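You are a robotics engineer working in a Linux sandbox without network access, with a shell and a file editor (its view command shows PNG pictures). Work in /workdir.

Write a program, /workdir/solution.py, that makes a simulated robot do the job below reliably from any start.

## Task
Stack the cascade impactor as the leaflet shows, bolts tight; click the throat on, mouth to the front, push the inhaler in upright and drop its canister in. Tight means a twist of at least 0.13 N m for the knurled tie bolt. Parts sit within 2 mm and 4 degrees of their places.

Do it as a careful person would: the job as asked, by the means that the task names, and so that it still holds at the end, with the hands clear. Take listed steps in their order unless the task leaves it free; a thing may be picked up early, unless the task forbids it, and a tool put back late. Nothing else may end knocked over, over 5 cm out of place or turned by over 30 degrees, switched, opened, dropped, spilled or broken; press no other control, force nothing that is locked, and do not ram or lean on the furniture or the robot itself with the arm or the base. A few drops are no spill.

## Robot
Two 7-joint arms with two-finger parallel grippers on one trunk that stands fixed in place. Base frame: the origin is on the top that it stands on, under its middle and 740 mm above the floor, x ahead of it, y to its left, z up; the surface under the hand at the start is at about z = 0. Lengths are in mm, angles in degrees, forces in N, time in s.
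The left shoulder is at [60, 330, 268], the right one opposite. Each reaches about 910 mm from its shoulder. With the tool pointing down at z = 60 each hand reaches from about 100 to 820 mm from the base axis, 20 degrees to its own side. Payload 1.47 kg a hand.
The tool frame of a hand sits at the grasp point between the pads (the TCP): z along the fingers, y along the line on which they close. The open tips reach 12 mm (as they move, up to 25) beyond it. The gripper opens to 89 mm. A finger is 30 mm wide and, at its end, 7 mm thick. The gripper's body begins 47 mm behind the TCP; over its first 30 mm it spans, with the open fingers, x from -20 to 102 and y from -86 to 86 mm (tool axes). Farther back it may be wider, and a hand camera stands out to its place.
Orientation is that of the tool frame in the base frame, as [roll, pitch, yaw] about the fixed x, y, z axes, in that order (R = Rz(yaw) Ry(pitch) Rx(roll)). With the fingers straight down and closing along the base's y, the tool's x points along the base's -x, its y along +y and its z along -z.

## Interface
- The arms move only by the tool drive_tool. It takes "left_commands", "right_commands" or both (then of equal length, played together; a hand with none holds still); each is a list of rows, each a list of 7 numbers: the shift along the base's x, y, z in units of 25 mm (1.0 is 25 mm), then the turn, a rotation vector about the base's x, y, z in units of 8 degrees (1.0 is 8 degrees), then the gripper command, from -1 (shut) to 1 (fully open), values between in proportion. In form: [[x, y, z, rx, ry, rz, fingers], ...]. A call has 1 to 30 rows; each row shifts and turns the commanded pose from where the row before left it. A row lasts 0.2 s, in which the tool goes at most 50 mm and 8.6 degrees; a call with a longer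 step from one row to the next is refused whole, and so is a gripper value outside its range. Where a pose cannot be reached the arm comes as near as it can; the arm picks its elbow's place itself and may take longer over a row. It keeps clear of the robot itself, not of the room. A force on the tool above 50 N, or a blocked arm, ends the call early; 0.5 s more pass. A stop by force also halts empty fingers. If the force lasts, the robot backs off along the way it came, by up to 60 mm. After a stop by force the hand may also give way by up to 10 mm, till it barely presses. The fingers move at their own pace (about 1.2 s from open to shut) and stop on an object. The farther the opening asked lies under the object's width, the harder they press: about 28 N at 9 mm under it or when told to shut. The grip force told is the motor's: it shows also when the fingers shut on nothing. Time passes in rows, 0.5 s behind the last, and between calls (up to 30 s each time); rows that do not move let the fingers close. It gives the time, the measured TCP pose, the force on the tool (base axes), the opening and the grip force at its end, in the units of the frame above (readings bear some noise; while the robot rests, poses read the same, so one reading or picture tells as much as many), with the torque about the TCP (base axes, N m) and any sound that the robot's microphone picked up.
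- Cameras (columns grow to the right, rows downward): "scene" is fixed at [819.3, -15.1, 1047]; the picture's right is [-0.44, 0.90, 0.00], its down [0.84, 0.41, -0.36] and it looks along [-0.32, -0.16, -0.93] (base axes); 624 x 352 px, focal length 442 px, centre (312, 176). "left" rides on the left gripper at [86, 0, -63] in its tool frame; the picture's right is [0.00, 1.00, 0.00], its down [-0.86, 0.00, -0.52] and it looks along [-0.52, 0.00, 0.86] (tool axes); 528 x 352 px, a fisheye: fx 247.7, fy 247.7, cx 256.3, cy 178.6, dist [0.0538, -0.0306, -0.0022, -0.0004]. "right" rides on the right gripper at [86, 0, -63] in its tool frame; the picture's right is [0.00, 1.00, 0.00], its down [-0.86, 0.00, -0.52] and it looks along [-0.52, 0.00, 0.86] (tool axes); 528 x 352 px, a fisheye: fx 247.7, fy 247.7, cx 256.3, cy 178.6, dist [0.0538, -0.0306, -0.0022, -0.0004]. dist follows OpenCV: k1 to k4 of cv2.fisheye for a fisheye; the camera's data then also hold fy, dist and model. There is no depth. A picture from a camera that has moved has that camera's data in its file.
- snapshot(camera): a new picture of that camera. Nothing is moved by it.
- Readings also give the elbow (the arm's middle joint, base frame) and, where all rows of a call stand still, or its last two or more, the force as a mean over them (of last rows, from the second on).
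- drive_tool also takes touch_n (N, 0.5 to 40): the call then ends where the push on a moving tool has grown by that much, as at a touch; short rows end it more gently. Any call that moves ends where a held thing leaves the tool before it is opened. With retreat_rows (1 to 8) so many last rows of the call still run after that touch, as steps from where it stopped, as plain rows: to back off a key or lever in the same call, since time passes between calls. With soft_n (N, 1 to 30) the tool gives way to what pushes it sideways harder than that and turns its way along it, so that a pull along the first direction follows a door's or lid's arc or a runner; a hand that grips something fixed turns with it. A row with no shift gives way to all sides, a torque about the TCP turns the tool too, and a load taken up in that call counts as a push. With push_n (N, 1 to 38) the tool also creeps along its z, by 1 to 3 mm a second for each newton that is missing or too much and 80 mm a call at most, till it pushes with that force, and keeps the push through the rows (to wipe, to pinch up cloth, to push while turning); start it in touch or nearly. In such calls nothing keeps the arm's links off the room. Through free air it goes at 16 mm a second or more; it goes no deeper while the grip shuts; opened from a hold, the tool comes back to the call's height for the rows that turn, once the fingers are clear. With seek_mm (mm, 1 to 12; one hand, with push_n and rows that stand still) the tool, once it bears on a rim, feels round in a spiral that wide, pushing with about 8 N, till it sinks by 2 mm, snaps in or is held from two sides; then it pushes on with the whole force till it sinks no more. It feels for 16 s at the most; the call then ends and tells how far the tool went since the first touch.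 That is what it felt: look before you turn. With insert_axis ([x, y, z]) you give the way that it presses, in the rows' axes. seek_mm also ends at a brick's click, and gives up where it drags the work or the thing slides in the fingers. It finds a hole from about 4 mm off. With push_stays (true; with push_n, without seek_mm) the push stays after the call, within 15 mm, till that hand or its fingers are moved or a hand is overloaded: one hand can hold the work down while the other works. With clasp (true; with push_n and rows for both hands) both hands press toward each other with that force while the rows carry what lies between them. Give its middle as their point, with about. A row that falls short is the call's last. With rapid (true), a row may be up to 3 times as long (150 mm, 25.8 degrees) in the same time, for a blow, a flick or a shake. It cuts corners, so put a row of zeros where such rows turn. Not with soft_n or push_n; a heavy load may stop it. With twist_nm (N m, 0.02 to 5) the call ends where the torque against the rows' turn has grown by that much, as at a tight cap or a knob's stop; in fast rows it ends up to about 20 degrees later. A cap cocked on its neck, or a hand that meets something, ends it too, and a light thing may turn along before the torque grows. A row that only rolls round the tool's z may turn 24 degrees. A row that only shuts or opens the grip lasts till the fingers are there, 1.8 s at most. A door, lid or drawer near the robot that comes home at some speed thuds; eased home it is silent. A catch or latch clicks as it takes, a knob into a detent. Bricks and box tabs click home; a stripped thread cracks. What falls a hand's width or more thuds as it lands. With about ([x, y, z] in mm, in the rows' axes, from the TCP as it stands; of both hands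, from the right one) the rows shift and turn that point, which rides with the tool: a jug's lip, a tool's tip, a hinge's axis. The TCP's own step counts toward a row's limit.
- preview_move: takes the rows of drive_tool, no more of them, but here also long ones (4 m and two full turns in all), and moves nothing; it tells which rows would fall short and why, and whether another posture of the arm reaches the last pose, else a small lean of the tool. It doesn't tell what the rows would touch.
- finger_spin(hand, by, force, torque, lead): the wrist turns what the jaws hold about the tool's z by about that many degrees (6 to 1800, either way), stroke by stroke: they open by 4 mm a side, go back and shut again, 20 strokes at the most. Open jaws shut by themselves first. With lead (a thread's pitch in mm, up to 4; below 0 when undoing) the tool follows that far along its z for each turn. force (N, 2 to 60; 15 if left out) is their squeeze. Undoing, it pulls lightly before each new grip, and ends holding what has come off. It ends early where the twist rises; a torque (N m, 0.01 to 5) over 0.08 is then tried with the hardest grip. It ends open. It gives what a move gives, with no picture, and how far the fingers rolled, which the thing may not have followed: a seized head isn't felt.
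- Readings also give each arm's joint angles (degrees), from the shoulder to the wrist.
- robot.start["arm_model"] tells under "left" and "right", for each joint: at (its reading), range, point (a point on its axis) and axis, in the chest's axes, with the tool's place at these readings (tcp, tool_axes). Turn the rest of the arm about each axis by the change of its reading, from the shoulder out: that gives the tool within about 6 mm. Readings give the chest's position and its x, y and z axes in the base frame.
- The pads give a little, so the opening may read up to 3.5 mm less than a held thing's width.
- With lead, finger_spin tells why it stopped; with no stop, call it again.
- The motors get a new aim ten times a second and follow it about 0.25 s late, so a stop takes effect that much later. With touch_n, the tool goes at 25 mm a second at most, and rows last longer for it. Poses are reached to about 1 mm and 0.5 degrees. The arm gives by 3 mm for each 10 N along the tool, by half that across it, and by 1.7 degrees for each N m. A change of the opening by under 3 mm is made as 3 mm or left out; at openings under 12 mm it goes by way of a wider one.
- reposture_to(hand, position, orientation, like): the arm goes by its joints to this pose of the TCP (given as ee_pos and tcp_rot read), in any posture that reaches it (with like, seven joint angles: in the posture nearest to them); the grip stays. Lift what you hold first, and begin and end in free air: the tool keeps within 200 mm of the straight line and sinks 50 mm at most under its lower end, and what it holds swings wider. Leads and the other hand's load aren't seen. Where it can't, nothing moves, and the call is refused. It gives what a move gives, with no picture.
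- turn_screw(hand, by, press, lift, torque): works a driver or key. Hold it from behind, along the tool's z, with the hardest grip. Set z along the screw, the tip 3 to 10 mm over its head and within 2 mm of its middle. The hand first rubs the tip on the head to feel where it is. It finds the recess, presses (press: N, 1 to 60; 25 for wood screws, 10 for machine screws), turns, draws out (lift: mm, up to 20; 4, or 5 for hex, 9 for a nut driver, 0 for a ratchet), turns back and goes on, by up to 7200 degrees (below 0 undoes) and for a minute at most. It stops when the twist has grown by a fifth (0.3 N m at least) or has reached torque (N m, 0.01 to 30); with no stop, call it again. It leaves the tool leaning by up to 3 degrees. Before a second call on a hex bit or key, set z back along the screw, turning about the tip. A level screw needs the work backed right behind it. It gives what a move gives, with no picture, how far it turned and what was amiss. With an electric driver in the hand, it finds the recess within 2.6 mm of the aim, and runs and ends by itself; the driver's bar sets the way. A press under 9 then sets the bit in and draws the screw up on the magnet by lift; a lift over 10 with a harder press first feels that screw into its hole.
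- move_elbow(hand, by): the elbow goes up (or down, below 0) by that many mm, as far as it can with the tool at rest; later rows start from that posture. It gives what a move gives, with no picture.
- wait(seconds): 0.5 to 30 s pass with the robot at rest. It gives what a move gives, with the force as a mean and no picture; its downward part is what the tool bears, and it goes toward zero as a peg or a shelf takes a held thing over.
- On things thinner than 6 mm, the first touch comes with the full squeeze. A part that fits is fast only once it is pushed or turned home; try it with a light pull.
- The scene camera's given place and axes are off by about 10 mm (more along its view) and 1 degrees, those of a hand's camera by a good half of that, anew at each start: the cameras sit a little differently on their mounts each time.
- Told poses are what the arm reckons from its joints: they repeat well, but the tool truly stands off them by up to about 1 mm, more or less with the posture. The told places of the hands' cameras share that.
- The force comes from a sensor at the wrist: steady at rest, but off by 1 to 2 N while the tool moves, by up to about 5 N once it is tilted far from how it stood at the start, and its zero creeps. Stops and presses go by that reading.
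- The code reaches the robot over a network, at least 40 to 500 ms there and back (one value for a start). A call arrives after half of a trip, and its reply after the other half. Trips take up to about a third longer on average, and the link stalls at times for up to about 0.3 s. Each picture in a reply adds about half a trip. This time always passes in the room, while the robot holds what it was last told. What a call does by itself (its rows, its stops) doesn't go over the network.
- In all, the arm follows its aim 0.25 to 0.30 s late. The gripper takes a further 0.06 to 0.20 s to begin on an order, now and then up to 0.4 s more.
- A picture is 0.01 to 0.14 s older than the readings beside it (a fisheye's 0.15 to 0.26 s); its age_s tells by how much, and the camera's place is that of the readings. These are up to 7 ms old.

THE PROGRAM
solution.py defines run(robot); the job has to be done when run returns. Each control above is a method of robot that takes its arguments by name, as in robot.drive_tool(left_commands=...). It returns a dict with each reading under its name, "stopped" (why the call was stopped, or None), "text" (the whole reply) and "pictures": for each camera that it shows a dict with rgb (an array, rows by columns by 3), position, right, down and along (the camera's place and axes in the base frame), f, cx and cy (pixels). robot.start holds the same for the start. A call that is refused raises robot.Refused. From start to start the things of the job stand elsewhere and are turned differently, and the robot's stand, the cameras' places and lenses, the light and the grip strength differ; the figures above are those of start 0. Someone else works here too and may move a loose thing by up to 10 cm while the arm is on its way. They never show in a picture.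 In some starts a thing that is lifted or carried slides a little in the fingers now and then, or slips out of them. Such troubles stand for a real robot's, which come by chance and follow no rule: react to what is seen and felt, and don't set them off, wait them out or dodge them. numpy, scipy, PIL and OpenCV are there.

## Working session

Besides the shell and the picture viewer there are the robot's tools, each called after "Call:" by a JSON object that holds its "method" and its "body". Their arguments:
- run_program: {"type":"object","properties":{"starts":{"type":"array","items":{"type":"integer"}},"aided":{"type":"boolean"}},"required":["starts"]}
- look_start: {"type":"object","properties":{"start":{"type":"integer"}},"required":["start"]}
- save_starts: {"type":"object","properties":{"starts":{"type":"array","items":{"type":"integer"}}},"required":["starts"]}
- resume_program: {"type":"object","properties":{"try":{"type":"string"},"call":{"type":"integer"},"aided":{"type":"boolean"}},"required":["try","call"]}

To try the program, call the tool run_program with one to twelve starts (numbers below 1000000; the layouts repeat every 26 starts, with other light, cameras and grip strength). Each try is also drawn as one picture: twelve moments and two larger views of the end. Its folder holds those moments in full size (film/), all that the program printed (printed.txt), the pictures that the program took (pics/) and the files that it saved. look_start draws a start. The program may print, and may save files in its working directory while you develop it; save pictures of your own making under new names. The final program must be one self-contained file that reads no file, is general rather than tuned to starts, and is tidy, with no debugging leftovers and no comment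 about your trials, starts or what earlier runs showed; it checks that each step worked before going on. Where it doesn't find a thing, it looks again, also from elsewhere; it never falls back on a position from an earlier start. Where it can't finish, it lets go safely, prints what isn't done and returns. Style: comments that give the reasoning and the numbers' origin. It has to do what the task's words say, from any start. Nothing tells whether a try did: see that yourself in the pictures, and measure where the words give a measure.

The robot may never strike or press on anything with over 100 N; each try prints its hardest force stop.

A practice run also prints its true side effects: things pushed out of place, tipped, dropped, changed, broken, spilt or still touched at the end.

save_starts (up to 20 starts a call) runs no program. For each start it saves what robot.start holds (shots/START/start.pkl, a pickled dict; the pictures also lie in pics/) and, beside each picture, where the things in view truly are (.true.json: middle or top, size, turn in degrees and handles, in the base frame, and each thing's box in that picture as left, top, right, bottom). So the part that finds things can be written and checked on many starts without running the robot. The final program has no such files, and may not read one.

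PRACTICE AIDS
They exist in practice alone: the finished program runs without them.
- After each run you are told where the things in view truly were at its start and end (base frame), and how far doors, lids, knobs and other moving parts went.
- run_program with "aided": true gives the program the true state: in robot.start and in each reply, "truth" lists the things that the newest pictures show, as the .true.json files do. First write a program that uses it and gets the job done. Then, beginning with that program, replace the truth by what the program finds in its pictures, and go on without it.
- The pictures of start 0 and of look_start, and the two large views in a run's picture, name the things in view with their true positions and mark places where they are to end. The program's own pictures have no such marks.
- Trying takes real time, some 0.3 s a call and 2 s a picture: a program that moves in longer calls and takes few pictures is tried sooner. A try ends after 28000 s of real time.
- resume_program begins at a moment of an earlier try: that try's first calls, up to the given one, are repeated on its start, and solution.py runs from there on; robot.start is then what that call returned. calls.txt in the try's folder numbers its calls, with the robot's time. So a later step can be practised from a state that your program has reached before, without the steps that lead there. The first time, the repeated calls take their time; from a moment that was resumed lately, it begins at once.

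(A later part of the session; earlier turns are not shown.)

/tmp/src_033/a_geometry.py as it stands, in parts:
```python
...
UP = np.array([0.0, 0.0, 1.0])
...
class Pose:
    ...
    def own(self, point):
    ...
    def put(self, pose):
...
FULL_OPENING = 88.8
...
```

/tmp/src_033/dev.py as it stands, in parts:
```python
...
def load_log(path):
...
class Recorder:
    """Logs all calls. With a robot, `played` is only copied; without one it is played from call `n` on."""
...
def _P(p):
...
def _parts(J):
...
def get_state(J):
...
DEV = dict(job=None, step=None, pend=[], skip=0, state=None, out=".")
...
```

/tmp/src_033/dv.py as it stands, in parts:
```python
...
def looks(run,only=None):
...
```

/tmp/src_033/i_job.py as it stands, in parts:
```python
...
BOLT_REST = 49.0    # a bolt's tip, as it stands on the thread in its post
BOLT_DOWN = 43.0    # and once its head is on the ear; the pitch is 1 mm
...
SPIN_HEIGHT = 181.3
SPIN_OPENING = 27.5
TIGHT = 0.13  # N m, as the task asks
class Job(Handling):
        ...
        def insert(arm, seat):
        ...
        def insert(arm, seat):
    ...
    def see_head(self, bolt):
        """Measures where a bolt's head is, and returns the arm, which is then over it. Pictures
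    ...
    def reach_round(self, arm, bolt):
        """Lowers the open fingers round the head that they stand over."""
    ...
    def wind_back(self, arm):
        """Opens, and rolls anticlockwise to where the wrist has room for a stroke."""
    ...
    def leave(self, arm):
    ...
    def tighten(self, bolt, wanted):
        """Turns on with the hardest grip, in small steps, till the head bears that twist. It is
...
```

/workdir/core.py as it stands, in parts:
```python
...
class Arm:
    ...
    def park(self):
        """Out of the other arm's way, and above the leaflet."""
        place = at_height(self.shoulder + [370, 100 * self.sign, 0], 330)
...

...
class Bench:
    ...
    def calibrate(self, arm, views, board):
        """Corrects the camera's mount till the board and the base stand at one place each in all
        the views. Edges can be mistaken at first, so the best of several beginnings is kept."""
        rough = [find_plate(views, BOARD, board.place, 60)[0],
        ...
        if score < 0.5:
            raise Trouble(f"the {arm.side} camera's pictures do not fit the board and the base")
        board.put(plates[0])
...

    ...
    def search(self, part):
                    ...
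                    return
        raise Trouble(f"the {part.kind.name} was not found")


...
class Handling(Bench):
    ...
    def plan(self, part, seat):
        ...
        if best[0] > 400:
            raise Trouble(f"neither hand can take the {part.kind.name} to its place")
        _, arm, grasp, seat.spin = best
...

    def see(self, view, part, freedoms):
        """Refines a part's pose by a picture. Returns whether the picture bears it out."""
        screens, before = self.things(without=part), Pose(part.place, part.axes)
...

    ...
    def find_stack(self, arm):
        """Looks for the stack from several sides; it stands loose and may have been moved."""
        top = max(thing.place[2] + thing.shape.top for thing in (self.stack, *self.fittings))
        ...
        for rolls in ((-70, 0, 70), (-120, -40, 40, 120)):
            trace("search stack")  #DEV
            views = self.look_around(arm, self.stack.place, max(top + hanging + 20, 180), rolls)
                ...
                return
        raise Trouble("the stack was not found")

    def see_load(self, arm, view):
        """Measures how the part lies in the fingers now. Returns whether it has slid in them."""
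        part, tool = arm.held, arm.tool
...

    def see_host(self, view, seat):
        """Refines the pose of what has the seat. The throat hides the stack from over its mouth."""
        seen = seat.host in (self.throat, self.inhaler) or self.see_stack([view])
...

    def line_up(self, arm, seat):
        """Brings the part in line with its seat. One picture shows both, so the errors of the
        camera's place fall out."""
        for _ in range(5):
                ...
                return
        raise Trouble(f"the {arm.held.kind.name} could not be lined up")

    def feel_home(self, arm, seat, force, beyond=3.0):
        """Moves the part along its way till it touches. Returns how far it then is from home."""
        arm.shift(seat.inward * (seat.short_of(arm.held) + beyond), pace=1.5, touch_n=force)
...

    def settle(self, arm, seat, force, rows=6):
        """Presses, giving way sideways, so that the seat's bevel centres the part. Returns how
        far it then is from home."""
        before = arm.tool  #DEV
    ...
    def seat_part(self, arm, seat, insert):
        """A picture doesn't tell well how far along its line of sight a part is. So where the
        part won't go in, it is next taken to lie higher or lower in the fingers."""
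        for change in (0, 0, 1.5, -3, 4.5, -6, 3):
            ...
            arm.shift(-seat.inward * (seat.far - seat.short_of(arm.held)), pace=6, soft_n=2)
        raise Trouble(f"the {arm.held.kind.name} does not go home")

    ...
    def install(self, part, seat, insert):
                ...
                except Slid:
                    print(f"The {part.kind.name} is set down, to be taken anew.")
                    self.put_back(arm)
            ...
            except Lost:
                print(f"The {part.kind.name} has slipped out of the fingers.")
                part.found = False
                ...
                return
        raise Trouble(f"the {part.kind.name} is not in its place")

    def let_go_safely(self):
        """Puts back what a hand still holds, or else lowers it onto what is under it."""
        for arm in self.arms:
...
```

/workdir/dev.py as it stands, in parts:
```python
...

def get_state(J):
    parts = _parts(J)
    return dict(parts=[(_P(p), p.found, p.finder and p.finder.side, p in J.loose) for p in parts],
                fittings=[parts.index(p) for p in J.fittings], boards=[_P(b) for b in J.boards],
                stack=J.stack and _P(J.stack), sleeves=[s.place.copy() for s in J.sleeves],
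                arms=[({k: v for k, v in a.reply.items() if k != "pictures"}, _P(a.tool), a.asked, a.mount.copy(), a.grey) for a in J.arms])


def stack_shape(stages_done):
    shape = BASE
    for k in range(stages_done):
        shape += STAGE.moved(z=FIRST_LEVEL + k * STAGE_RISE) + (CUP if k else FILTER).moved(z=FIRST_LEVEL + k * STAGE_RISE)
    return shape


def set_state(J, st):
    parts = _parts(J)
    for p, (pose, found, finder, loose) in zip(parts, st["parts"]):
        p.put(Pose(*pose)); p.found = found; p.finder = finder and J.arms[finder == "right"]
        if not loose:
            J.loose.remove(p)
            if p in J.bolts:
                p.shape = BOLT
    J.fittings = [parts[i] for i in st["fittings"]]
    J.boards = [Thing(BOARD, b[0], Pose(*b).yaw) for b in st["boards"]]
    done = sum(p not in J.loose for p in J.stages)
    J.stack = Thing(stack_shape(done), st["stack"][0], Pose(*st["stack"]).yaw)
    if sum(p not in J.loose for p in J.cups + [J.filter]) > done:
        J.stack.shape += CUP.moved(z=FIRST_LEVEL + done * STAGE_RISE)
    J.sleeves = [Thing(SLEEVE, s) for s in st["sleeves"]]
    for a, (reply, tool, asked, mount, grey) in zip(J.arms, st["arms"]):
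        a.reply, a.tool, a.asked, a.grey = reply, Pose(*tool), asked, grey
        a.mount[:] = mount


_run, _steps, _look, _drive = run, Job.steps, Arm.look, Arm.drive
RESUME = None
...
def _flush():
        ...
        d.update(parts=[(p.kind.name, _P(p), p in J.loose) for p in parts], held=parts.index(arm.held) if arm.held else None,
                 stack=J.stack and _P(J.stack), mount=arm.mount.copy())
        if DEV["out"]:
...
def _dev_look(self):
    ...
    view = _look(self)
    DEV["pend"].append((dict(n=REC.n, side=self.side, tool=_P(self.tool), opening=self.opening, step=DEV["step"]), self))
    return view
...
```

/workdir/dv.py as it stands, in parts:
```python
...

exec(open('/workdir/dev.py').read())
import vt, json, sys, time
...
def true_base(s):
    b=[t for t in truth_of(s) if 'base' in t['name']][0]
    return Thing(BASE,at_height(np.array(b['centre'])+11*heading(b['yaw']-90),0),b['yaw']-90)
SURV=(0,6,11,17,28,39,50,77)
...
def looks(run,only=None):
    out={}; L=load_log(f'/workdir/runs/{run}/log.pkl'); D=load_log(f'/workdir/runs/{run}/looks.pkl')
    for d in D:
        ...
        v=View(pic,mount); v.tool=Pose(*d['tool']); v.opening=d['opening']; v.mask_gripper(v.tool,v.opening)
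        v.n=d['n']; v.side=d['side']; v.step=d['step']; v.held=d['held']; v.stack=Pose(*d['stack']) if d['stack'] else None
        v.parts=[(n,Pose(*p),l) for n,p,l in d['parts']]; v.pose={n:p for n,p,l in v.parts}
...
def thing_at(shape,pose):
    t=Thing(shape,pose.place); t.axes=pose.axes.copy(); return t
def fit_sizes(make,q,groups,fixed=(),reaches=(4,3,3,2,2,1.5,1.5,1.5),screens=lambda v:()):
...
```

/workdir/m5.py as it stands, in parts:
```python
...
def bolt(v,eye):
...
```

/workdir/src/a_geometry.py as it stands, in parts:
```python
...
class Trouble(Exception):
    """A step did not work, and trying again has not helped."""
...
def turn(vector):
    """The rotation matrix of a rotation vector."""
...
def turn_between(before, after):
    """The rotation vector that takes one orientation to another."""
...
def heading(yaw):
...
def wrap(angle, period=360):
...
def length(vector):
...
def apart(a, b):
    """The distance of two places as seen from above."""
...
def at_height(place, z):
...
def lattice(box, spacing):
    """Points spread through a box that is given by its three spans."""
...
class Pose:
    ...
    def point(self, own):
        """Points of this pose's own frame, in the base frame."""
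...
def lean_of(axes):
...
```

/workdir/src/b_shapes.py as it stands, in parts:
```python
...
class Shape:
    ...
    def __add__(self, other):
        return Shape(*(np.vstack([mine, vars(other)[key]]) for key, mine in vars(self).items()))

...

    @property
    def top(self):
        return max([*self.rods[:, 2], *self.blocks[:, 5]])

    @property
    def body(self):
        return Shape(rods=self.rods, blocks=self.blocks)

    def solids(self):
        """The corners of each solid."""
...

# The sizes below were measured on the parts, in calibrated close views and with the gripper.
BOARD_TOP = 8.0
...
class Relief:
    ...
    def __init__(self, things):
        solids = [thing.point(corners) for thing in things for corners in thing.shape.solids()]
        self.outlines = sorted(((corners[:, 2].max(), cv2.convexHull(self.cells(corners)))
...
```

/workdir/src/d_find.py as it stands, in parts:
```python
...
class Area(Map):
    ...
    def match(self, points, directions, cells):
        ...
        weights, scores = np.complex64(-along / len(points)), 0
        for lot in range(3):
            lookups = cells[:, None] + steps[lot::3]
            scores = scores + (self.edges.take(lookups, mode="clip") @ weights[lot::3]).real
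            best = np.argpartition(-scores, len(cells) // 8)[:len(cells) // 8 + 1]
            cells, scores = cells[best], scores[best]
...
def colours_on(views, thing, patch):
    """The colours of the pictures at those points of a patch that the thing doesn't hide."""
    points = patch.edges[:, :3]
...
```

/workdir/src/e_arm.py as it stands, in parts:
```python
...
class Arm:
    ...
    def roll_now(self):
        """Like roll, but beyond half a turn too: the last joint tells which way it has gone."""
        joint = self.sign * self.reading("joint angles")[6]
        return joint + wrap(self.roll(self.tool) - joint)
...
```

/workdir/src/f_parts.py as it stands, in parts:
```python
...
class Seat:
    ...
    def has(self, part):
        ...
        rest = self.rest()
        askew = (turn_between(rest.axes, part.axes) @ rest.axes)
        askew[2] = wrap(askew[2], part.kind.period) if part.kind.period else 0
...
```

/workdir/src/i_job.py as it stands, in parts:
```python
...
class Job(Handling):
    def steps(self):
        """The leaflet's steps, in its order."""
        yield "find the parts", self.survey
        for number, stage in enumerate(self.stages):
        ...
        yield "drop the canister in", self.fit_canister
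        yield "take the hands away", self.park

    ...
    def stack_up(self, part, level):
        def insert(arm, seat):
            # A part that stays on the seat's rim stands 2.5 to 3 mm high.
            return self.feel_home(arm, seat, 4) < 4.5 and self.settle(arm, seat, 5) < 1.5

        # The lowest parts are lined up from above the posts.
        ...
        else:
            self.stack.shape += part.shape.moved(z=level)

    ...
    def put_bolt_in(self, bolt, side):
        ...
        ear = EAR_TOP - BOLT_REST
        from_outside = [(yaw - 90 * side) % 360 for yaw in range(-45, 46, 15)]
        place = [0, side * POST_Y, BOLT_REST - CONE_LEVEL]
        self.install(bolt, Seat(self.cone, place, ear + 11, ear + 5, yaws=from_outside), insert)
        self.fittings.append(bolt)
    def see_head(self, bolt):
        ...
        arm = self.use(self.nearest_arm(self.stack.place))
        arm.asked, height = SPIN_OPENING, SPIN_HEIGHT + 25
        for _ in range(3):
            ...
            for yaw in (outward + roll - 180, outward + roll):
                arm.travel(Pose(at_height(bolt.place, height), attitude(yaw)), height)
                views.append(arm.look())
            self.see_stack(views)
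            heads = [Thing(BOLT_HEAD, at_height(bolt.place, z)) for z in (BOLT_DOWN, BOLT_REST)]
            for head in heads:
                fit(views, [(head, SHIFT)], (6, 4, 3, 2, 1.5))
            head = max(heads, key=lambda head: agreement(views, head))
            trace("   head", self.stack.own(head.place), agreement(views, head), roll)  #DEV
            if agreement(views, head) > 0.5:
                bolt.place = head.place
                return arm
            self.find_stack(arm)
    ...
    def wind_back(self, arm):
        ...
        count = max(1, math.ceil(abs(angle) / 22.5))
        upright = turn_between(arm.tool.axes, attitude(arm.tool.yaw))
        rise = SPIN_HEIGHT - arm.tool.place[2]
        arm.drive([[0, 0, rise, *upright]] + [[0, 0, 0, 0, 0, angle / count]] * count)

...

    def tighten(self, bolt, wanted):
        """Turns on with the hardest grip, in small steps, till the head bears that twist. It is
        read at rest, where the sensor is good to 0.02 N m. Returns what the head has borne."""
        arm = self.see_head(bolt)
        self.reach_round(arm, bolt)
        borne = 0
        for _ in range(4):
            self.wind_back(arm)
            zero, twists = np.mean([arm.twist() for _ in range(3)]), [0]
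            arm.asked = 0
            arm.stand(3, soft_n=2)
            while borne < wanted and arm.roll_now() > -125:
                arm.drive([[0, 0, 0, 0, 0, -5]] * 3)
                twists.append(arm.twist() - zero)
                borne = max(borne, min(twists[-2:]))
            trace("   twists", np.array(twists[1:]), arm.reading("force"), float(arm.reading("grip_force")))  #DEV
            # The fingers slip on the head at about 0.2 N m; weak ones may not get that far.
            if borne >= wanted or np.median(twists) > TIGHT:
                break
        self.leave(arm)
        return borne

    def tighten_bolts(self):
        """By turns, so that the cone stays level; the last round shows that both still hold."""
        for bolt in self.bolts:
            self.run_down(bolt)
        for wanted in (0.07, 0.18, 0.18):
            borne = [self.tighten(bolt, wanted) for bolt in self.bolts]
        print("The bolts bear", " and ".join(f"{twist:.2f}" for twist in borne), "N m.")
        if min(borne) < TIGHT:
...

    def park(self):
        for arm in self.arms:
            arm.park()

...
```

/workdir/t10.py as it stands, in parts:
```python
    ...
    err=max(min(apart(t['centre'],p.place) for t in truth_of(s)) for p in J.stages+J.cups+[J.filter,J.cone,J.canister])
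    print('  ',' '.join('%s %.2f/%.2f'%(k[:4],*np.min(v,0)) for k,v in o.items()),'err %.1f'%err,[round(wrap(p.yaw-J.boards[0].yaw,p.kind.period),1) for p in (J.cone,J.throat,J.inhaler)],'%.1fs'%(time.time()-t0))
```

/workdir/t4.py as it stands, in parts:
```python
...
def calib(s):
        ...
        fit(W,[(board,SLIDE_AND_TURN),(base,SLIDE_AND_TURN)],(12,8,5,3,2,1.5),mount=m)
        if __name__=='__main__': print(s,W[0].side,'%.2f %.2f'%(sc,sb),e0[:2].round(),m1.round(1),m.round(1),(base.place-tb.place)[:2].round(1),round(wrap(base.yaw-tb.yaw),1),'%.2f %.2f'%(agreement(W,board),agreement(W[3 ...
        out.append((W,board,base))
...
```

```bash
cd /workdir; python3 - <<'E'
p='src/f_parts.py'; s=open(p).read()
a=s.index("        askew = (turn_between(rest.axes")
s=s[:a]+'''        yaw = wrap(part.yaw - rest.yaw, part.kind.period) if part.kind.period else 0
        return length(part.place - rest.place) < 2 and max((rest.inverse @ part).tilt, abs(yaw)) < 4
'''
open(p,'w').write(s)
p='src/b_shapes.py'; s=open(p).read()
s=s.replace('''        return Shape(*(np.vstack([mine, vars(other)[key]]) for key, mine in vars(self).items()))''',
'''        return Shape(np.vstack([self.edges, other.edges]), np.vstack([self.walls, other.walls]),
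                     np.vstack([self.rods, other.rods]), np.vstack([self.blocks, other.blocks]))''')
s=s.replace("    def solids(self):","    @functools.cached_property\n    def solids(self):")
s=s.replace('''    @property
    def corners(self):
        return np.vstack(self.solids())

    @property
    def middle(self):
        return (self.corners.min(axis=0) + self.corners.max(axis=0)) / 2
''','''    @functools.cached_property
    def corners(self):
        return np.vstack(self.solids)

    @functools.cached_property
    def middle(self):
        return (self.corners.min(axis=0) + self.corners.max(axis=0)) / 2

    @property
    def radius(self):
        return np.linalg.norm(self.corners - self.middle, axis=1).max()
''')
s=s.replace("thing.shape.solids()]","thing.shape.solids]")
open(p,'w').write(s)
p='src/d_find.py'; s=open(p).read()
s=s.replace('''        for lot in range(3):
            lookups''','''        for lot, kept in enumerate((len(cells) // 8 + 300, len(cells) // 64 + 300, 300)):
            lookups''')
s=s.replace('''np.argpartition(-scores, len(cells) // 8)[:len(cells) // 8 + 1]''','''np.argpartition(-scores, min(kept, len(cells) - 1))[:kept]''')
open(p,'w').write(s)
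E
cat > src/g_bench.py <<'E'


# ---------------------------------------------------------------------------
# The bench: what lies where, and how the hands get about over it
# ---------------------------------------------------------------------------

class Bench:
    def __init__(self, robot):
        self.robot = robot
        self.arms = [Arm(robot, "left"), Arm(robot, "right")]
        self.stages = [Part(kind) for kind in STAGE_KINDS]
        self.cups = [Part(CUP_KIND) for _ in range(5)]
        self.bolts = [Part(BOLT_KIND) for _ in range(2)]
        self.filter, self.cone, self.throat, self.inhaler, self.canister = map(
            Part, (FILTER_KIND, CONE_KIND, THROAT_KIND, INHALER_KIND, CANISTER_KIND))
        # In the order of the search: a small outline also fits inside a larger part.
        self.loose = [*self.stages, self.cone, self.throat, self.inhaler, *self.bolts,
                      self.canister, self.filter, *self.cups]
        self.trunk = Thing(TRUNK, upright(np.zeros(3)))
        self.leaflet = None
        self.boards = []
        self.stands = []    # the sleeves and the socket on the boards
        self.stack = None   # the base with what is stacked on it
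        self.fittings = []  # the parts that sit on the stack off its axis, or turned

    def things(self, without=None):
        things = [self.trunk, self.leaflet, *self.boards, *self.stands, self.stack, *self.fittings]
        things += [part for part in self.loose if part.found]
        return [thing for thing in things if thing not in (None, without)]

    def screens(self, thing):
        """What may hide some of a thing."""
        return [other for other in self.things(without=thing) if other is not self.leaflet
                and other not in self.boards and apart(other.place, thing.place) < 150]

    def nearest_arm(self, place):
        return min(self.arms, key=lambda arm: apart(arm.shoulder, place))

    def use(self, arm):
        for other in self.arms:
            if other is not arm:
                self.park(other)
        return arm

    def park(self, arm):
        """Out of the other arm's way, and above the leaflet."""
        place = at_height(arm.shoulder + [370, 100 * arm.sign, 0], 330)
        if length(place - arm.tool.place) > 20:
            roll = np.clip(arm.roll_now(), -110, 110)
            self.travel(arm, Pose(place, attitude(arm.outward_yaw(place) + roll)), 290)

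    def travel(self, arm, goal, lowest=0.0):
        """Takes the tool to a pose, over whatever is in the way. A part is carried gently and no
        higher than it must be, so that it has not far to fall."""
        relief = Relief(self.things(without=arm.held))
        hull = hand_hull(round(arm.opening if arm.held else max(arm.opening, arm.asked)))
        room, pace = (10, 20) if arm.held else (22, 40)
        if arm.held:
            hull = np.vstack([hull, arm.grip.point(arm.held.shape.corners)])
        way = arm.way_to(goal, pace)
        line = np.array([pose.place[2] for pose in way])
        needed = line + [room - relief.headroom(pose.point(hull), 14) for pose in way]
        needed = maximum_filter1d(np.maximum(needed, lowest), 3)  # the arm cuts corners
        ends = [0, -1] if arm.held else slice(None)
        needed[ends] = np.maximum(needed, line)[ends]
        heights = np.minimum(np.maximum.accumulate(needed), np.maximum.accumulate(needed[::-1])[::-1])
        way = [Pose(at_height(pose.place, z), pose.axes) for pose, z in zip(way, heights)]
        stopped = arm.follow([arm.tool, way[0], *way], pace)
        if stopped:
            raise Trouble(f"the {arm.side} arm was stopped: {stopped}")
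        arm.lift_elbow()
        if length(goal.place - arm.tool.place) > 2:
            arm.go(goal, pace=pace)

    def look_around(self, arm, middle, z, rolls):
        """Pictures of a place from several sides, from as near over it as the hand can get."""
        self.use(arm)
        if not arm.held:
            arm.asked = FULL_OPENING
        relief, views = Relief(self.things(without=arm.held)), []
        for roll in sorted(rolls, reverse=bool(arm.roll_now() > 0)):
            yaw = arm.outward_yaw(middle) + roll
            pose = Pose(at_height(middle - 0.08 * z * heading(yaw), z), attitude(yaw))
            for _ in range(40):
                if relief.headroom(pose.point(hand_hull(FULL_OPENING)), 14) < 22:
                    pose = pose.shifted(10 * UP)
                elif arm.spare_reach(pose) < 40:
                    pose = pose.shifted(10 * heading(arm.outward_yaw(pose.place)))
            # Things that have not been found yet are passed well above.
            self.travel(arm, pose, 240 if apart(pose.place, arm.tool.place) > 80 else 0)
            views.append(arm.look())
        return views

    def survey(self):
        """Finds the large things from afar; then each hand looks over one board and the base,
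        which also tells how its camera truly sits; then the parts are found."""
        self.find_large_things()
        areas = []
        for arm, board in zip(self.arms, self.boards):
            views = self.look_around(arm, board.place, 265, (-110, 0, 110))
            pairs = [self.look_around(arm, self.stack.place, z, (-90, 90)) for z in (180, 95)]
            self.calibrate(arm, board, views, pairs)
            areas.append(Area(arm, views, board.place, 170, 1))
            leaflet, score = Ground(views, self.leaflet.place, 50).find(LEAFLET)
            trace("leaflet", self.leaflet.place, self.leaflet.yaw, leaflet.place, leaflet.yaw, float(score))  #DEV
            if arm is self.nearest_arm(leaflet.place) and score > 0.6:
                self.leaflet = leaflet
        for part in self.loose:
            if not self.locate(part, areas):
                self.search(part)
            if part.kind.stand and part.standing:
                self.stands.append(Thing(part.kind.stand, part))

    def find_large_things(self):
        picture = self.robot.start["pictures"]["scene"]
        for _ in range(3):
            ground, things, scores = Ground([View(picture)], np.array([400, -50, 0]), 500), [], []
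            for shape in (BOARD, BOARD, BASE, LEAFLET):
                thing, score = ground.find(shape, things)
                things, scores = things + [thing], scores + [score]
            trace("large", np.array(scores))  #DEV
            if min(scores) > 0.42:
                *boards, self.stack, self.leaflet = things
                self.boards = sorted(boards, key=lambda board: -board.place[1])
                return
            for arm in self.arms:  # an arm may be in the way
                self.park(arm)
            picture = self.robot.snapshot(camera="scene")["pictures"]["scene"]
        raise Trouble("the boards, the base and the leaflet were not all found")

    def calibrate(self, arm, board, far, pairs):
        """Corrects the camera's mount till the board and the base stand at one place each in all
        the views. Edges can be mistaken at first, so the best of several beginnings is kept."""
        views = far + sum(pairs, [])
        rough = [Ground(views, board.place, 60).find(BOARD)[0],
                 Ground(views, self.stack.place, 130).find(BASE)[0]]
        results = []
        for offset in np.vstack([np.zeros(3), 6 * np.eye(3), -6 * np.eye(3)]):
            arm.mount[:] = [*offset, 0, 0, 0]
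            plates = [Thing(plate.shape, plate) for plate in rough]
            fit_together([(views, plate) for plate in plates], SLIDE_AND_TURN,
                         (24, 18, 13, 9, 6, 4, 2, 1.5), mount=arm.mount)
            score = np.mean([agreement(views, plate) for plate in plates])
            results.append((score, arm.mount.copy(), plates))
        score, arm.mount[:], plates = max(results, key=lambda result: result[0])
        trace("calibrated", arm.side, arm.mount, np.array([r[0] for r in results]), plates[1].place, plates[1].yaw)  #DEV
        if score < 0.5:
            raise Trouble(f"the {arm.side} camera's pictures do not fit the board and the base")
        board.put(plates[0])
        self.stack.put(plates[1])
        # The arm's own error changes with its posture, but not as the wrist rolls. So the base
        # may stand a little differently for each pair of views from opposite sides.
        scenes = [(far, board)] + [(pair, Thing(BASE, self.stack)) for pair in pairs]
        fit_together(scenes, SLIDE_AND_TURN, (3, 2, 1.5, 1.5), mount=arm.mount)
        trace("   then", arm.mount, *[thing.place for _, thing in scenes[1:]])  #DEV
        surface = board.point(lattice(((-115, 115), (-115, 115), (BOARD_TOP, BOARD_TOP)), 20))
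        arm.grey = np.median(np.vstack([view.colours(surface) for view in far]), axis=0)

    def has_colours(self, area, thing, kind):
        for patch, names in kind.colours:
            colours = colours_on(area.views, thing, patch) / area.arm.grey
            if len(colours) < 5 or colour_name(np.percentile(colours, 20, 0)) not in names:
                return False
        return True

    def locate(self, part, areas):
        """Finds a part that stands on a board, clear of the things that are known."""
        relief, seen = Relief(self.things(without=part)), []
        for area in areas:
            allowed = np.zeros(area.edges.shape, bool)
            level = np.abs(area.levels - BOARD_TOP - part.shape.middle[2]).argmin()
            allowed[level] = relief.heights(area.xy, 10) == BOARD_TOP
            sightings = itertools.islice(area.sightings(part.kind, [UP], allowed), 8)
            seen += [(score, thing, area) for thing, score in sightings if score > 0.5]
        for score, thing, area in sorted(seen, key=lambda sighting: -sighting[0]):
            thing = Thing(part.shape + (part.kind.stand or Shape()),
                          Pose(at_height(thing.place, BOARD_TOP), thing.axes))
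            if (fit(area.views, thing, part.freedoms, (3, 2, 1.5)) > 0.5
                    and self.has_colours(area, thing, part.kind)):
                part.put(thing)
                part.found, part.finder = True, area.arm
                trace("located", part.kind.name, part.place, part.yaw, float(score), agreement(area.views, thing))  #DEV
                return True
        return False

    def search(self, part):
        raise Trouble(f"the {part.kind.name} was not found")
E
cat > src/h_handling.py <<'E'


# ---------------------------------------------------------------------------
# Taking a part and bringing it to its seat
# ---------------------------------------------------------------------------

def awkwardness(arm, tool, width, relief):
    """What it costs to have the tool there: crowding by other things, a nearly straight arm, and
    a wrist near the end of its roll (175 degrees; less when the tool leans)."""
    spare = min(arm.spare_reach(tool), arm.spare_reach(tool.shifted(70 * UP)))
    roll = abs(arm.roll(tool))
    if spare < 14 or roll > 165 - abs(lean_of(tool.axes)) / 3:
        return math.inf
    crowding = relief.crowding(tool.point(hand_hull(width + 12)))
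    return crowding + (max(35 - spare, 0) / 10) ** 2 + (roll / 110) ** 4


class Handling(Bench):
    def plan(self, part, seat):
        """Chooses an arm and a grasp, and where the part goes: to its seat (None) or, if it has
        fallen, to a free place first. There it stands up, or is a quarter turn nearer to it."""
        def to_seat(arm, grasp):
            if LEAST_LEAN <= wrap(grasp.slant) <= MOST_LEAN and abs(grasp.axes[2, 1]) < 0.01:
                yield 0, seat.poses_for(part, grasp), True

        def aside(arm, grasp):
            if part.kind.stand:
                yield from to_seat(arm, grasp)
            for lean in wrap(grasp.slant + np.arange(0, 360, 90)):
                if LEAST_LEAN <= lean <= MOST_LEAN:
                    rest = Thing(part.shape, Pose(np.zeros(3), attitude(0, lean) @ grasp.axes.T))
                    rest.place = -at_height(rest.middle, rest.corners[:, 2].min())
                    turns = round(rest.tilt / 90)
                    if turns or not part.kind.stand:
                        toll = 60 * turns + ((lean - 15) / 20) ** 2
                        yield toll, (place @ rest for place in places[arm]), False

        choice = part.standing and self.choose(part, part.standing_grasps(), to_seat)
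        if not choice:
            places = {arm: self.free_places(arm, part) for arm in self.arms}
            choice = self.choose(part, part.fallen_grasps(), aside)
        if not choice:
            raise Trouble(f"neither hand can take the {part.kind.name} to its place")
        arm, grasp, goal, seated = choice
        seat.spin = goal.yaw - seat.host.yaw
        return arm, grasp, None if seated else goal

    def choose(self, part, grasps, goals):
        """The least awkward arm, grasp and goal; `goals` offers lots of them with a toll each."""
        here, there = Relief(self.things()), Relief(self.things(without=part))
        takings = [(grasp.toll + awkwardness(arm, part @ grasp, grasp.width, here)
                    + (0 if arm is part.finder else 6), arm, grasp)
                   for grasp, arm in itertools.product(grasps, self.arms)]
        least, choice = 300, None
        for cost, arm, grasp in sorted(takings, key=lambda taking: taking[0]):
            for toll, poses, seated in goals(arm, grasp) if cost < least else ():
                for pose in poses if cost + toll < least else ():
                    total = cost + toll + awkwardness(arm, pose @ grasp, grasp.width, there)
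                    if total < least:
                        least, choice = total, (arm, grasp, pose, seated)
                        info = (arm.side, "toll %.0f take %.0f goal %.0f total %.0f" % (grasp.toll, cost, toll, total), "lean %.0f %.0f" % (lean_of((part @ grasp).axes), lean_of((pose @ grasp).axes)), "roll %.0f %.0f" % (arm.roll(part @ grasp), arm.roll(pose @ grasp)), grasp.width, pose.place, "tilt %.0f %.0f" % (part.tilt, pose.tilt))  #DEV
        trace("plan", part.kind.name, *(info if choice else ()))  #DEV
        return choice

    def free_places(self, arm, part):
        """Some level places, each with a yaw at which the hand can lean far either way. The table
        surely is there between the boards and the trunk."""
        relief, radius = Relief(self.things(without=part)), part.shape.radius + 20
        corners = np.vstack([board.corners for board in self.boards] + [self.trunk.place])
        table = cv2.convexHull(np.float32(corners[:, :2]))
        disc = np.array([r * heading(a) for r in np.arange(0, radius, 6) for a in range(0, 360, 10)])
        places = []
        for place in lattice(((240, 660), (-500, 340), (0, 0)), 30):
            heights = relief.heights(place + disc)
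            if (cv2.pointPolygonTest(table, tuple(place[:2]), True) > radius
                    and heights.min() == heights.max() <= BOARD_TOP):
                place = at_height(place, heights[0])
                for yaw in range(0, 360, 30):
                    tools = [Pose(place + 35 * UP, attitude(yaw, lean)) for lean in (-30, 60)]
                    cost = sum(awkwardness(arm, tool, 70, relief) for tool in tools)
                    places.append((cost + apart(place, part.place) / 100, upright(place, yaw)))
        return [place for _, place in sorted(places, key=lambda option: option[0])[:8]]

    def see(self, view, part, freedoms):
        """Refines a part's pose by a picture. Returns whether the picture bears it out."""
        before = Pose(part.place, part.axes)
        score = fit([view], part, freedoms, screens=self.screens(part))
        trace("   see", part.kind.name, before.own(part.place), wrap(part.yaw - before.yaw), score)  #DEV
        if score <= 0.5:
            part.put(before)
        return score > 0.5

    def take(self, arm, part, grasp):
        """Looks at the part from above and from close by, and grips it. Returns whether it is
        held; it may no longer be at its place."""
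        def above(height):
            tool = part @ grasp
            away = UP - tool.axes[2, 1] * tool.axes[:, 1]  # along the pads
            return tool.shifted(height * away / away[2])

        self.use(arm).asked = grasp.width + 14
        tips = (part @ grasp).point([[x, 0, tip_reach(grasp.width)] for x in (-15, 15)])[:, 2].min()
        over = part.top - tips  # this far up, the fingers are clear of it
        self.travel(arm, above(max(over + 25, 75 - tips)))
        part.found = self.see(arm.look(), part, part.freedoms)
        if part.found:
            arm.go(above(over + 12))
            part.found = self.see(arm.look(), part, part.freedoms)
        if part.found:
            arm.go(above(over + 6), within=0.8)
            if not arm.move(above(0), pace=5, touch_n=6) and self.grip(arm, part, grasp):
                return True
            arm.go(above(over + 25), pace=15)
        return False

    def grip(self, arm, part, grasp):
        """Shuts the fingers round the part and measures how it lies in them."""
        arm.set_opening(0)
        trace("   gripped", arm.opening, float(arm.reading("grip_force")), arm.tool.place - (part @ grasp).place)  #DEV
        part.axes = turn((arm.tool.yaw - (part @ grasp).yaw) * UP) @ part.axes  # the pads square it
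        if abs(arm.opening - grasp.width) > 2.5 or not self.see(arm.look(), part, SLIDE):
            arm.set_opening(grasp.width + 14)
            return False
        arm.held, arm.grip, arm.held_width = part, arm.tool.inverse @ part, arm.opening
        part.origin = Pose(part.place, part.axes)
        return True

    def carry(self, arm, goal):
        self.travel(arm, goal @ arm.grip.inverse)

    def release(self, arm):
        """Lets go, and goes up till the fingertips are 25 mm over the part."""
        rise = arm.held.top + 25 - arm.tool.point([0, 0, tip_reach(arm.opening)])[2]
        arm.let_go(10)
        arm.shift(rise * UP, pace=15)

    def set_down(self, arm, pose):
        """Lowers the part that is held to a pose, by touch, and lets go."""
        part = arm.held
        drop = 12 + (part.kind.stand.top if part.kind.stand and pose.tilt < 5 else 0)
        self.carry(arm, pose.shifted(drop * UP))
        arm.shift(-(drop + 10) * UP, pace=2, touch_n=4)
        trace("   set down", part.place - pose.place, arm.reading("force"), arm.reading("joint angles"))  #DEV
        self.release(arm)
        part.put(pose)

    def see_stack(self, views, rough=None):
        """Refines the pose of the stack, if the pictures bear it out; the fittings go along. Only
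        the base's edges count, so that the errors of the stages' places don't add up."""
        stack = Thing(self.stack.shape, rough or self.stack)
        screens = self.fittings + [arm.held for arm in self.arms if arm.held]
        score = fit(views, stack, SLIDE_AND_TURN, screens=screens)
        trace("   stack", stack.place[:2], stack.yaw, score)  #DEV
        if score <= 0.5:
            return False
        for fitting in self.fittings:
            fitting.put(stack @ self.stack.inverse @ fitting)
        self.stack.put(stack)
        return True

    def find_stack(self, arm):
        """Looks for the stack from several sides; it stands loose and may have been moved."""
        top = max(thing.top for thing in (self.stack, *self.fittings))
        hanging = length(arm.grip.place) if arm.held else 25
        for rolls in ((-70, 0, 70), (-120, -40, 40, 120)):
            trace("search stack")  #DEV
            views = self.look_around(arm, self.stack.place, max(top + hanging + 20, 180), rolls)
            rough, _ = Ground(views, self.stack.place, 130).find(BASE)
            if self.see_stack(views) or self.see_stack(views, rough):
                return
        raise Trouble("the stack was not found")

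    def see_load(self, arm, view):
        """Measures how the part lies in the fingers now. Returns whether it has slid in them."""
        part, tool = arm.held, arm.tool
        before = tool @ arm.grip
        part.put(before)
        slid = not self.see(view, part, SLIDE) or length(part.place - before.place) > 1.8
        if slid:  # which way it went shows only in its size, so the best of several fits is kept
            guesses = [Thing(part.shape, before.shifted(tool.axes @ way))
                       for way in lattice(((-5, 5), (0, 0), (-5, 5)), 5)]
            scores = [fit([view], guess, SHIFT, screens=self.fittings) for guess in guesses]
            part.put(guesses[np.argmax(scores)])
            trace("   SLID", (part.place - before.place) @ tool.axes, max(scores))  #DEV
        arm.grip = tool.inverse @ part
        return slid

    def see_host(self, view, seat):
        """Refines the pose of what has the seat. The throat hides the stack from over its mouth."""
        seen = seat.host in (self.throat, self.inhaler) or self.see_stack([view])
        if seat.host is self.stack:
            return seen
        return self.see(view, seat.host, SLIDE if seat.host is self.inhaler else SLIDE_AND_TURN)

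    def line_up(self, arm, seat):
        """Brings the part in line with its seat. One picture shows both, so the errors of the
        camera's place fall out."""
        for _ in range(5):
            view = arm.look()
            if self.see_load(arm, view) and seat.host is self.stack:
                raise Slid  # these seats are so shallow that the height must be known
            if not self.see_host(view, seat):
                self.find_stack(arm)
                self.carry(arm, seat.hover())
            elif length(seat.hover().place - arm.held.place) > 3:
                arm.go(seat.hover() @ arm.grip.inverse, within=1)
            else:
                arm.go(seat.pose(seat.near) @ arm.grip.inverse, within=0.5, pace=10)
                return
        raise Trouble(f"the {arm.held.kind.name} could not be lined up")

    def feel_home(self, arm, seat, force, beyond=3.0):
        """Moves the part along its way till it touches. Returns how far it then is from home."""
        arm.shift(seat.inward * (seat.short_of(arm.held) + beyond), pace=1.5, touch_n=force)
        trace("   felt", seat.host.own(arm.held.place) - seat.place, arm.reading("force"))  #DEV
        return seat.short_of(arm.held)

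    def settle(self, arm, seat, force, rows=6):
        """Presses, giving way sideways, so that the seat's bevel centres the part. Returns how
        far it then is from home."""
        before = arm.tool  #DEV
        arm.stand(rows, push_n=force, soft_n=1, insert_axis=seat.inward.tolist())
        trace("   settled", seat.host.own(arm.held.place) - seat.place, "tool", before.own(arm.tool.place), turn_between(before.axes, arm.tool.axes), arm.reading("force"))  #DEV
        return seat.short_of(arm.held)

    def seat_part(self, arm, seat, insert):
        """A picture doesn't tell well how far along its line of sight a part is. So where the
        part won't go in, it is next taken to lie higher or lower in the fingers."""
        self.carry(arm, seat.hover())
        for change in (0, 0, 1.5, -3, 4.5, -6, 3):
            if change and seat.host is self.stack:
                raise Slid
            sight = arm.grip.place - arm.camera.place
            arm.grip = arm.grip.shifted(change * sight / sight[2])
            self.line_up(arm, seat)
            if insert(arm, seat):
                return
            arm.shift(-seat.inward * (seat.far - seat.short_of(arm.held)), pace=6, soft_n=2)
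        raise Trouble(f"the {arm.held.kind.name} does not go home")

    def is_seated(self, arm, part, seat):
        """Whether a picture shows the part at rest in its seat."""
        view = arm.look()
        self.see_host(view, seat)
        part.put(seat.rest())
        seen = self.see(view, part, SLIDE_AND_TURN if part in (self.cone, self.throat) else SLIDE)
        trace("   seated", seat.host.own(part.place) - seat.place)  #DEV
        return seen and (seat.host is not self.stack or seat.has(part))

    def bring(self, part, seat, insert):
        """One go at bringing a part to its seat. Returns whether it is there."""
        arm, grasp, aside = self.plan(part, seat)
        if not self.take(arm, part, grasp):
            return False
        try:
            if aside:
                self.set_down(arm, aside)
            else:
                try:
                    self.seat_part(arm, seat, insert)
                except Slid:
                    print(f"The {part.kind.name} is set down, to be taken anew.")
                    self.set_down(arm, part.origin)
                    return False
                self.release(arm)
                if self.is_seated(arm, part, seat):
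                    return True
        except Lost:
            print(f"The {part.kind.name} has slipped out of the fingers.")
            arm.set_opening(grasp.width + 10)
        part.found = False
        return False

    def install(self, part, seat, insert):
        """Takes a part to its seat and has `insert` put it in; looks for it anew where need be."""
        for _ in range(12):
            if not part.found:
                self.search(part)
            if seat.has(part) or self.bring(part, seat, insert):
                self.loose.remove(part)
                return
        raise Trouble(f"the {part.kind.name} is not in its place")

    def let_go_safely(self):
        """Puts back what a hand still holds, or else lowers it onto what is under it."""
        for arm in self.arms:
            with contextlib.suppress(Trouble, Lost, self.robot.Refused):
                if arm.held:
                    self.set_down(arm, arm.held.origin)
            with contextlib.suppress(Trouble, Lost, self.robot.Refused):
                if arm.held:
                    arm.shift(-arm.held.place[2] * UP, pace=5, touch_n=4)
                arm.let_go(8)
                arm.shift(60 * UP, pace=15)
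E
python3 - <<'E'
p='/workdir/src/i_job.py'; s=open(p).read()
s=s.replace('''            # A part that stays on the seat's rim stands 2.5 to 3 mm high.
            return self.feel_home(arm, seat, 4) < 4.5 and self.settle(arm, seat, 5) < 1.5
''','''            # The arm drifts by half a millimetre as it comes down, so the aim is mended on the way.
            stopped = any(arm.move(seat.pose(out) @ arm.grip.inverse, pace=1.5, touch_n=4)
                          for out in (4.5, 1.5))
            short = seat.short_of(part) if stopped else self.feel_home(arm, seat, 4)
            # A part that stays on the seat's rim stands 2.5 to 3 mm high.
            return short < 1.2 or short < 4.5 and self.settle(arm, seat, 5) < 1.5
''')
s=s.replace("self.stack.shape += part.shape.moved(z=level)","self.stack.shape += part.shape.body.moved(z=level)")
s=s.replace('''        from_outside = [(yaw - 90 * side) % 360 for yaw in range(-45, 46, 15)]
''','')
s=s.replace("ear + 5, yaws=from_outside)","ear + 5, facing=-90 * side)")
s=s.replace("arm.travel(Pose(at_height(bolt.place, height), attitude(yaw)), height)","self.travel(arm, Pose(at_height(bolt.place, height), attitude(yaw)))")
s=s.replace("arm.asked, height = SPIN_OPENING, SPIN_HEIGHT + 25","arm.asked, height = SPIN_OPENING, SPIN_HEIGHT + 32")
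s=s.replace('''            heads = [Thing(BOLT_HEAD, at_height(bolt.place, z)) for z in (BOLT_DOWN, BOLT_REST)]
            for head in heads:
                fit(views, [(head, SHIFT)], (6, 4, 3, 2, 1.5))
            head = max(heads, key=lambda head: agreement(views, head))
            trace("   head", self.stack.own(head.place), agreement(views, head), roll)  #DEV
            if agreement(views, head) > 0.5:
                bolt.place = head.place
''','''            heads = [Thing(BOLT_HEAD, upright(at_height(bolt.place, z)))
                     for z in (BOLT_DOWN, BOLT_REST)]
            scores = [fit(views, head, SHIFT, (6, 4, 3, 2, 1.5)) for head in heads]
            trace("   head", self.stack.own(heads[np.argmax(scores)].place), max(scores), roll)  #DEV
            if max(scores) > 0.5:
                bolt.put(heads[np.argmax(scores)])
''')
s=s.replace('''        upright = turn_between(arm.tool.axes, attitude(arm.tool.yaw))
        rise = SPIN_HEIGHT - arm.tool.place[2]
        arm.drive([[0, 0, rise, *upright]]''','''        righting = turn_between(arm.tool.axes, attitude(arm.tool.yaw))
        rise = SPIN_HEIGHT - arm.tool.place[2]
        arm.drive([[0, 0, rise, *righting]]''')
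a=s.index("    def tighten(self"); b=s.index("    def tighten_bolts")
s=s[:a]+'''    def tighten(self, bolt, wanted):
        """Turns on with the hardest grip till the head bears that twist, and returns what it has
        borne. The twist is read twice at rest: while the bolt still gives, it dies away there."""
        arm = self.see_head(bolt)
        self.reach_round(arm, bolt)
        borne = 0
        for stroke in range(8):
            self.wind_back(arm)
            zero = np.mean([arm.twist() for _ in range(3)])
            arm.asked = 0
            arm.stand(3, soft_n=2)
            seen = []  #DEV
            # The twist comes and goes with the head's eight flats, so readings are taken in threes.
            for angle in (15, 15, 15, 45, 15, 15, 90, 15, 15):
                arm.drive([[0, 0, 0, 0, 0, -5]] * (angle // 5))
                twist = arm.twist() - zero
                seen.append(twist)  #DEV
                if twist > max(borne, min(wanted, TIGHT)):
                    borne = max(borne, min(twist, arm.twist() - zero))
                if borne >= wanted:
                    break
            trace("   twists", np.array(seen), borne, arm.reading("force"), float(arm.reading("grip_force")))  #DEV
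            # The fingers slip on the head at about 0.2 N m; weak ones may not get that far.
            if borne >= wanted or borne > TIGHT and stroke > 4:
                break
        self.leave(arm)
        return borne

'''+s[b:]
s=s.replace("for wanted in (0.07, 0.18, 0.18):","for wanted in (0.07, 0.17, 0.17):")
s=s.replace('''        yield "take the hands away", self.park''','''        yield "take the hands away", self.clear_hands''')
s=s.replace('''    def park(self):
        for arm in self.arms:
            arm.park()''','''    def clear_hands(self):
        for arm in self.arms:
            self.park(arm)''')
open(p,'w').write(s)

p='/workdir/dev.py'; s=open(p).read()
a=s.index("def get_state"); b=s.index("_run, _steps")
s=s[:a]+'''def get_state(J):
    parts = _parts(J)
    return dict(parts=[(_P(p), p.found, p.finder and p.finder.side, p in J.loose, p.standing) for p in parts],
                fittings=[parts.index(p) for p in J.fittings], boards=[_P(b) for b in J.boards],
                stack=J.stack and _P(J.stack), leaflet=J.leaflet and _P(J.leaflet), stands=[(s.shape is SLEEVE, _P(s)) for s in J.stands],
                arms=[({k: v for k, v in a.reply.items() if k != "pictures"}, _P(a.tool), a.asked, a.mount.copy(), a.grey) for a in J.arms])


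def stack_shape(stages_done):
    shape = BASE
    for k in range(stages_done):
        shape += (STAGE + (CUP if k else FILTER)).body.moved(z=FIRST_LEVEL + k * STAGE_RISE)
    return shape


def set_state(J, st):
    parts = _parts(J)
    for p, (pose, found, finder, loose, *standing) in zip(parts, st["parts"]):
        p.put(Pose(*pose)); p.found = found; p.finder = finder and J.arms[finder == "right"]; p.standing = all(standing)
        if not loose:
            J.loose.remove(p)
    J.fittings = [parts[i] for i in st["fittings"]]
    J.boards = [Thing(BOARD, Pose(*b)) for b in st["boards"]]
    done = sum(p not in J.loose for p in J.stages)
    J.stack = Thing(stack_shape(done), Pose(*st["stack"]))
    if sum(p not in J.loose for p in J.cups + [J.filter]) > done:
        J.stack.shape += CUP.body.moved(z=FIRST_LEVEL + done * STAGE_RISE)
    J.leaflet = st.get("leaflet") and Thing(LEAFLET, Pose(*st["leaflet"]))
    J.stands = [Thing(SLEEVE if sleeve else SOCKET, Pose(*pose)) for sleeve, pose in st.get("stands", [])]
    for a, (reply, tool, asked, mount, grey) in zip(J.arms, st["arms"]):
        a.reply, a.tool, a.asked, a.grey = reply, Pose(*tool), asked, grey
        a.mount[:] = mount


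'''+s[b:]
s=s.replace('''stack=J.stack and _P(J.stack), mount=arm.mount.copy())''','''stack=J.stack and _P(J.stack), mount=arm.mount.copy(), state=d.pop("state"))''')
s=s.replace('''step=DEV["step"]), self))''','''step=DEV["step"], state=get_state(DEV["job"])), self))''')
s=s.replace('''{k: v for k, v in a.reply.items() if k != "pictures"}''','''{k: v for k, v in a.reply.items() if k not in ("pictures", "truth", "arm_model")}''')
open(p,'w').write(s)
p='/workdir/dv.py'; s=open(p).read()
s=s.replace("return Thing(BASE,at_height(np.array(b['centre'])+11*heading(b['yaw']-90),0),b['yaw']-90)","return Thing(BASE,upright(at_height(np.array(b['centre'])+11*heading(b['yaw']-90),0),b['yaw']-90))")
s=s.replace("    t=Thing(shape,pose.place); t.axes=pose.axes.copy(); return t","    return Thing(shape,pose)")
s=s.replace("v.n=d['n']; v.side","v.state=d.get('state'); v.n=d['n']; v.side")
open(p,'w').write(s)
E
./build.sh; cat > t29.py <<'E'
# survey's locate on old runs
exec(open('dv.py').read())
def job_of(run):
    global REC
    REC=Recorder(None,load_log(f'runs/{run}/log.pkl'),None,0); DEV['out']=None
    J=Job(REC); DEV['job']=J; return J
if __name__=='__main__':
  for run in sys.argv[1:]:
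    J=job_of(run); st=load_log(f'runs/{run}/states.pkl')[1][3]; set_state(J,st)
    old=[Pose(p.place,p.axes) for p in J.loose]
    V=[v for v in looks(run,range(1,40)).values() if v.step=='find the parts' and v.tool.place[2]>220]
    t=time.time(); areas=[]
    for arm,board in zip(J.arms,J.boards):
        areas.append(Area(arm,[v for v in V if v.side==arm.side],board.place,170,1))
    L,sc=Ground(areas[1].views,J.boards[1].place+[-170,0,0],130).find(LEAFLET); J.leaflet=L
    L2,sc2=Ground([View(REC.start['pictures']['scene'])],np.array([400,-50,0]),500).find(LEAFLET)
    print(run,'leaflet',L.place,L.yaw,sc,L2.place,L2.yaw,sc2)
    for p in J.loose: p.found=False
    J.stands=[]; out=[]; _t=trace
    trace=lambda *a: out.append('%.2f/%.2f'%a[-2:]) if a[0]=='located' else None
    for p in J.loose:
        if not J.locate(p,areas): print('MISSING',p.kind.name)
        if p.kind.stand: J.stands.append(Thing(p.kind.stand,p))
    print(' '.join(out),round(time.time()-t,1))
    print(np.array([min(length(p.place-o.place) for o,q in zip(old,J.loose) if q.kind is p.kind) for p in J.loose]))
    trace=_t
    if run==sys.argv[1]:
        t=time.time(); J.plan(J.filter,Seat(J.stack,20*UP,40,8)); J.plan(J.stages[0],Seat(J.stack,20*UP,40,8)); print(time.time()-t)
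E
python3 t29.py 031_start101 031_start102 031_start103 031_start105 024_start6 024_start11 024_start0 024_start2 030_start104
```

```text
031_start101 leaflet [ 362.37 -281.74    0.  ] 6.000000000000014 0.7791882 [ 352. -278.    0.] 9.0 0.8419024
0.85/0.88 0.86/0.88 0.86/0.88 0.91/0.88 0.90/0.88 0.92/0.93 0.79/0.89 0.87/0.93 0.84/0.96 0.79/0.85 0.68/0.96 0.93/0.90 0.96/0.97 0.95/0.82 0.95/0.75 0.94/0.82 0.94/0.92 0.93/0.93 8.5
[0.   0.   0.   0.01 0.   0.   0.   0.02 0.01 0.   0.   0.   0.   0.   0.   0.01 0.   0.  ]
[0 0] plan filter left toll 0 take 9 goal 0 total 9 lean 0 0 roll -1 -22 36 [547.9  -84.82  20.  ] tilt 0 0
[0 0] plan purple stage right toll 0 take 9 goal 0 total 9 lean 0 0 roll -1 31 53.50 [547.9  -84.82  20.  ] tilt 0 0
0.1875448226928711
031_start102 leaflet [ 334.84 -276.06    0.  ] 6.000000000000014 0.82286453 [ 332. -282.    0.] 6.000000000000014 0.79891187
0.85/0.87 0.87/0.82 0.88/0.80 0.89/0.78 0.88/0.85 0.91/0.81 0.79/0.79 0.86/0.92 0.85/0.91 0.77/0.90 0.64/0.90 0.92/0.84 0.96/0.89 0.95/0.78 0.95/0.78 0.95/0.82 0.95/0.64 0.94/0.80 8.7
[0.   0.   0.   0.   0.03 0.04 0.13 0.01 0.01 0.   0.   0.   0.02 0.03 0.02 0.   0.08 0.  ]
031_start103 leaflet [ 335.65 -345.05    0.  ] 6.000000000000014 0.80719626 [ 344. -330.    0.] 6.000000000000014 0.8333178
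0.85/0.92 0.88/0.91 0.88/0.89 0.90/0.89 0.90/0.92 0.91/0.94 0.81/0.75 0.83/0.91 0.81/0.90 0.76/0.90 0.67/0.91 0.93/0.89 0.97/0.89 0.95/0.91 0.95/0.82 0.95/0.91 0.94/0.86 0.93/0.81 9.4
[0.   0.   0.   0.   0.   0.   0.01 0.02 0.1  0.   0.   0.   0.   0.01 0.02 0.   0.   0.  ]
031_start105 leaflet [ 351.21 -298.37    0.  ] -2.999999999999986 0.8122176 [ 380. -278.    0.] -2.999999999999986 0.82261693
0.83/0.92 0.88/0.89 0.88/0.90 0.91/0.88 0.89/0.91 0.92/0.91 0.74/0.76 0.86/0.91 0.82/0.89 0.75/0.94 0.62/0.92 0.94/0.92 0.97/0.87 0.96/0.89 0.95/0.92 0.95/0.88 0.95/0.90 0.94/0.86 9.7
[0.   0.   0.   0.   0.   0.02 0.01 0.04 0.01 0.03 0.01 0.   0.   0.   0.01 0.   0.   0.01]
024_start6 leaflet [ 388.   -416.69    0.  ] 51.0 0.8375799 [ 400. -422.    0.] 51.0 0.83111066
0.88/0.95 0.86/0.95 0.88/0.94 0.90/0.90 0.89/0.91 0.92/0.96 0.84/0.84 0.93/0.95 0.79/0.91 0.78/0.89 0.72/0.89 0.89/0.94 0.96/0.87 0.95/0.79 0.95/0.92 0.95/0.92 0.93/0.88 0.92/0.85 12.5
[0.   0.   0.   0.01 0.   0.   0.24 0.52 0.18 0.04 0.43 0.18 0.33 0.   0.   0.   0.37 0.42]
024_start11 leaflet [ 408.31 -427.92    0.  ] 36.0 0.80655646 [ 404. -430.    0.] 36.0 0.8422625
MISSING bolt
0.85/0.90 0.84/0.89 0.87/0.92 0.89/0.86 0.88/0.88 0.91/0.95 0.85/0.82 0.91/0.92 0.79/0.90 0.68/0.91 0.89/0.93 0.96/0.79 0.96/0.86 0.95/0.86 0.94/0.81 0.94/0.93 0.93/0.84 9.4
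[0.   0.   0.   0.   0.01 0.   0.01 0.46 0.01 0.   0.   0.08 0.   0.   0.   0.   0.   0.  ]<string>:231: RuntimeWarning: divide by zero encountered in scalar divide
Traceback (most recent call last):
  File "/workdir/t29.py", line 9, in <module>
    J=job_of(run); st=load_log(f'runs/{run}/states.pkl')[1][3]; set_state(J,st)
                      ~~~~~~~~^^^^^^^^^^^^^^^^^^^^^^^^^^
  File "<string>", line 32, in load_log
FileNotFoundError: [Errno 2] No such file or directory: 'runs/024_start0/states.pkl'
```

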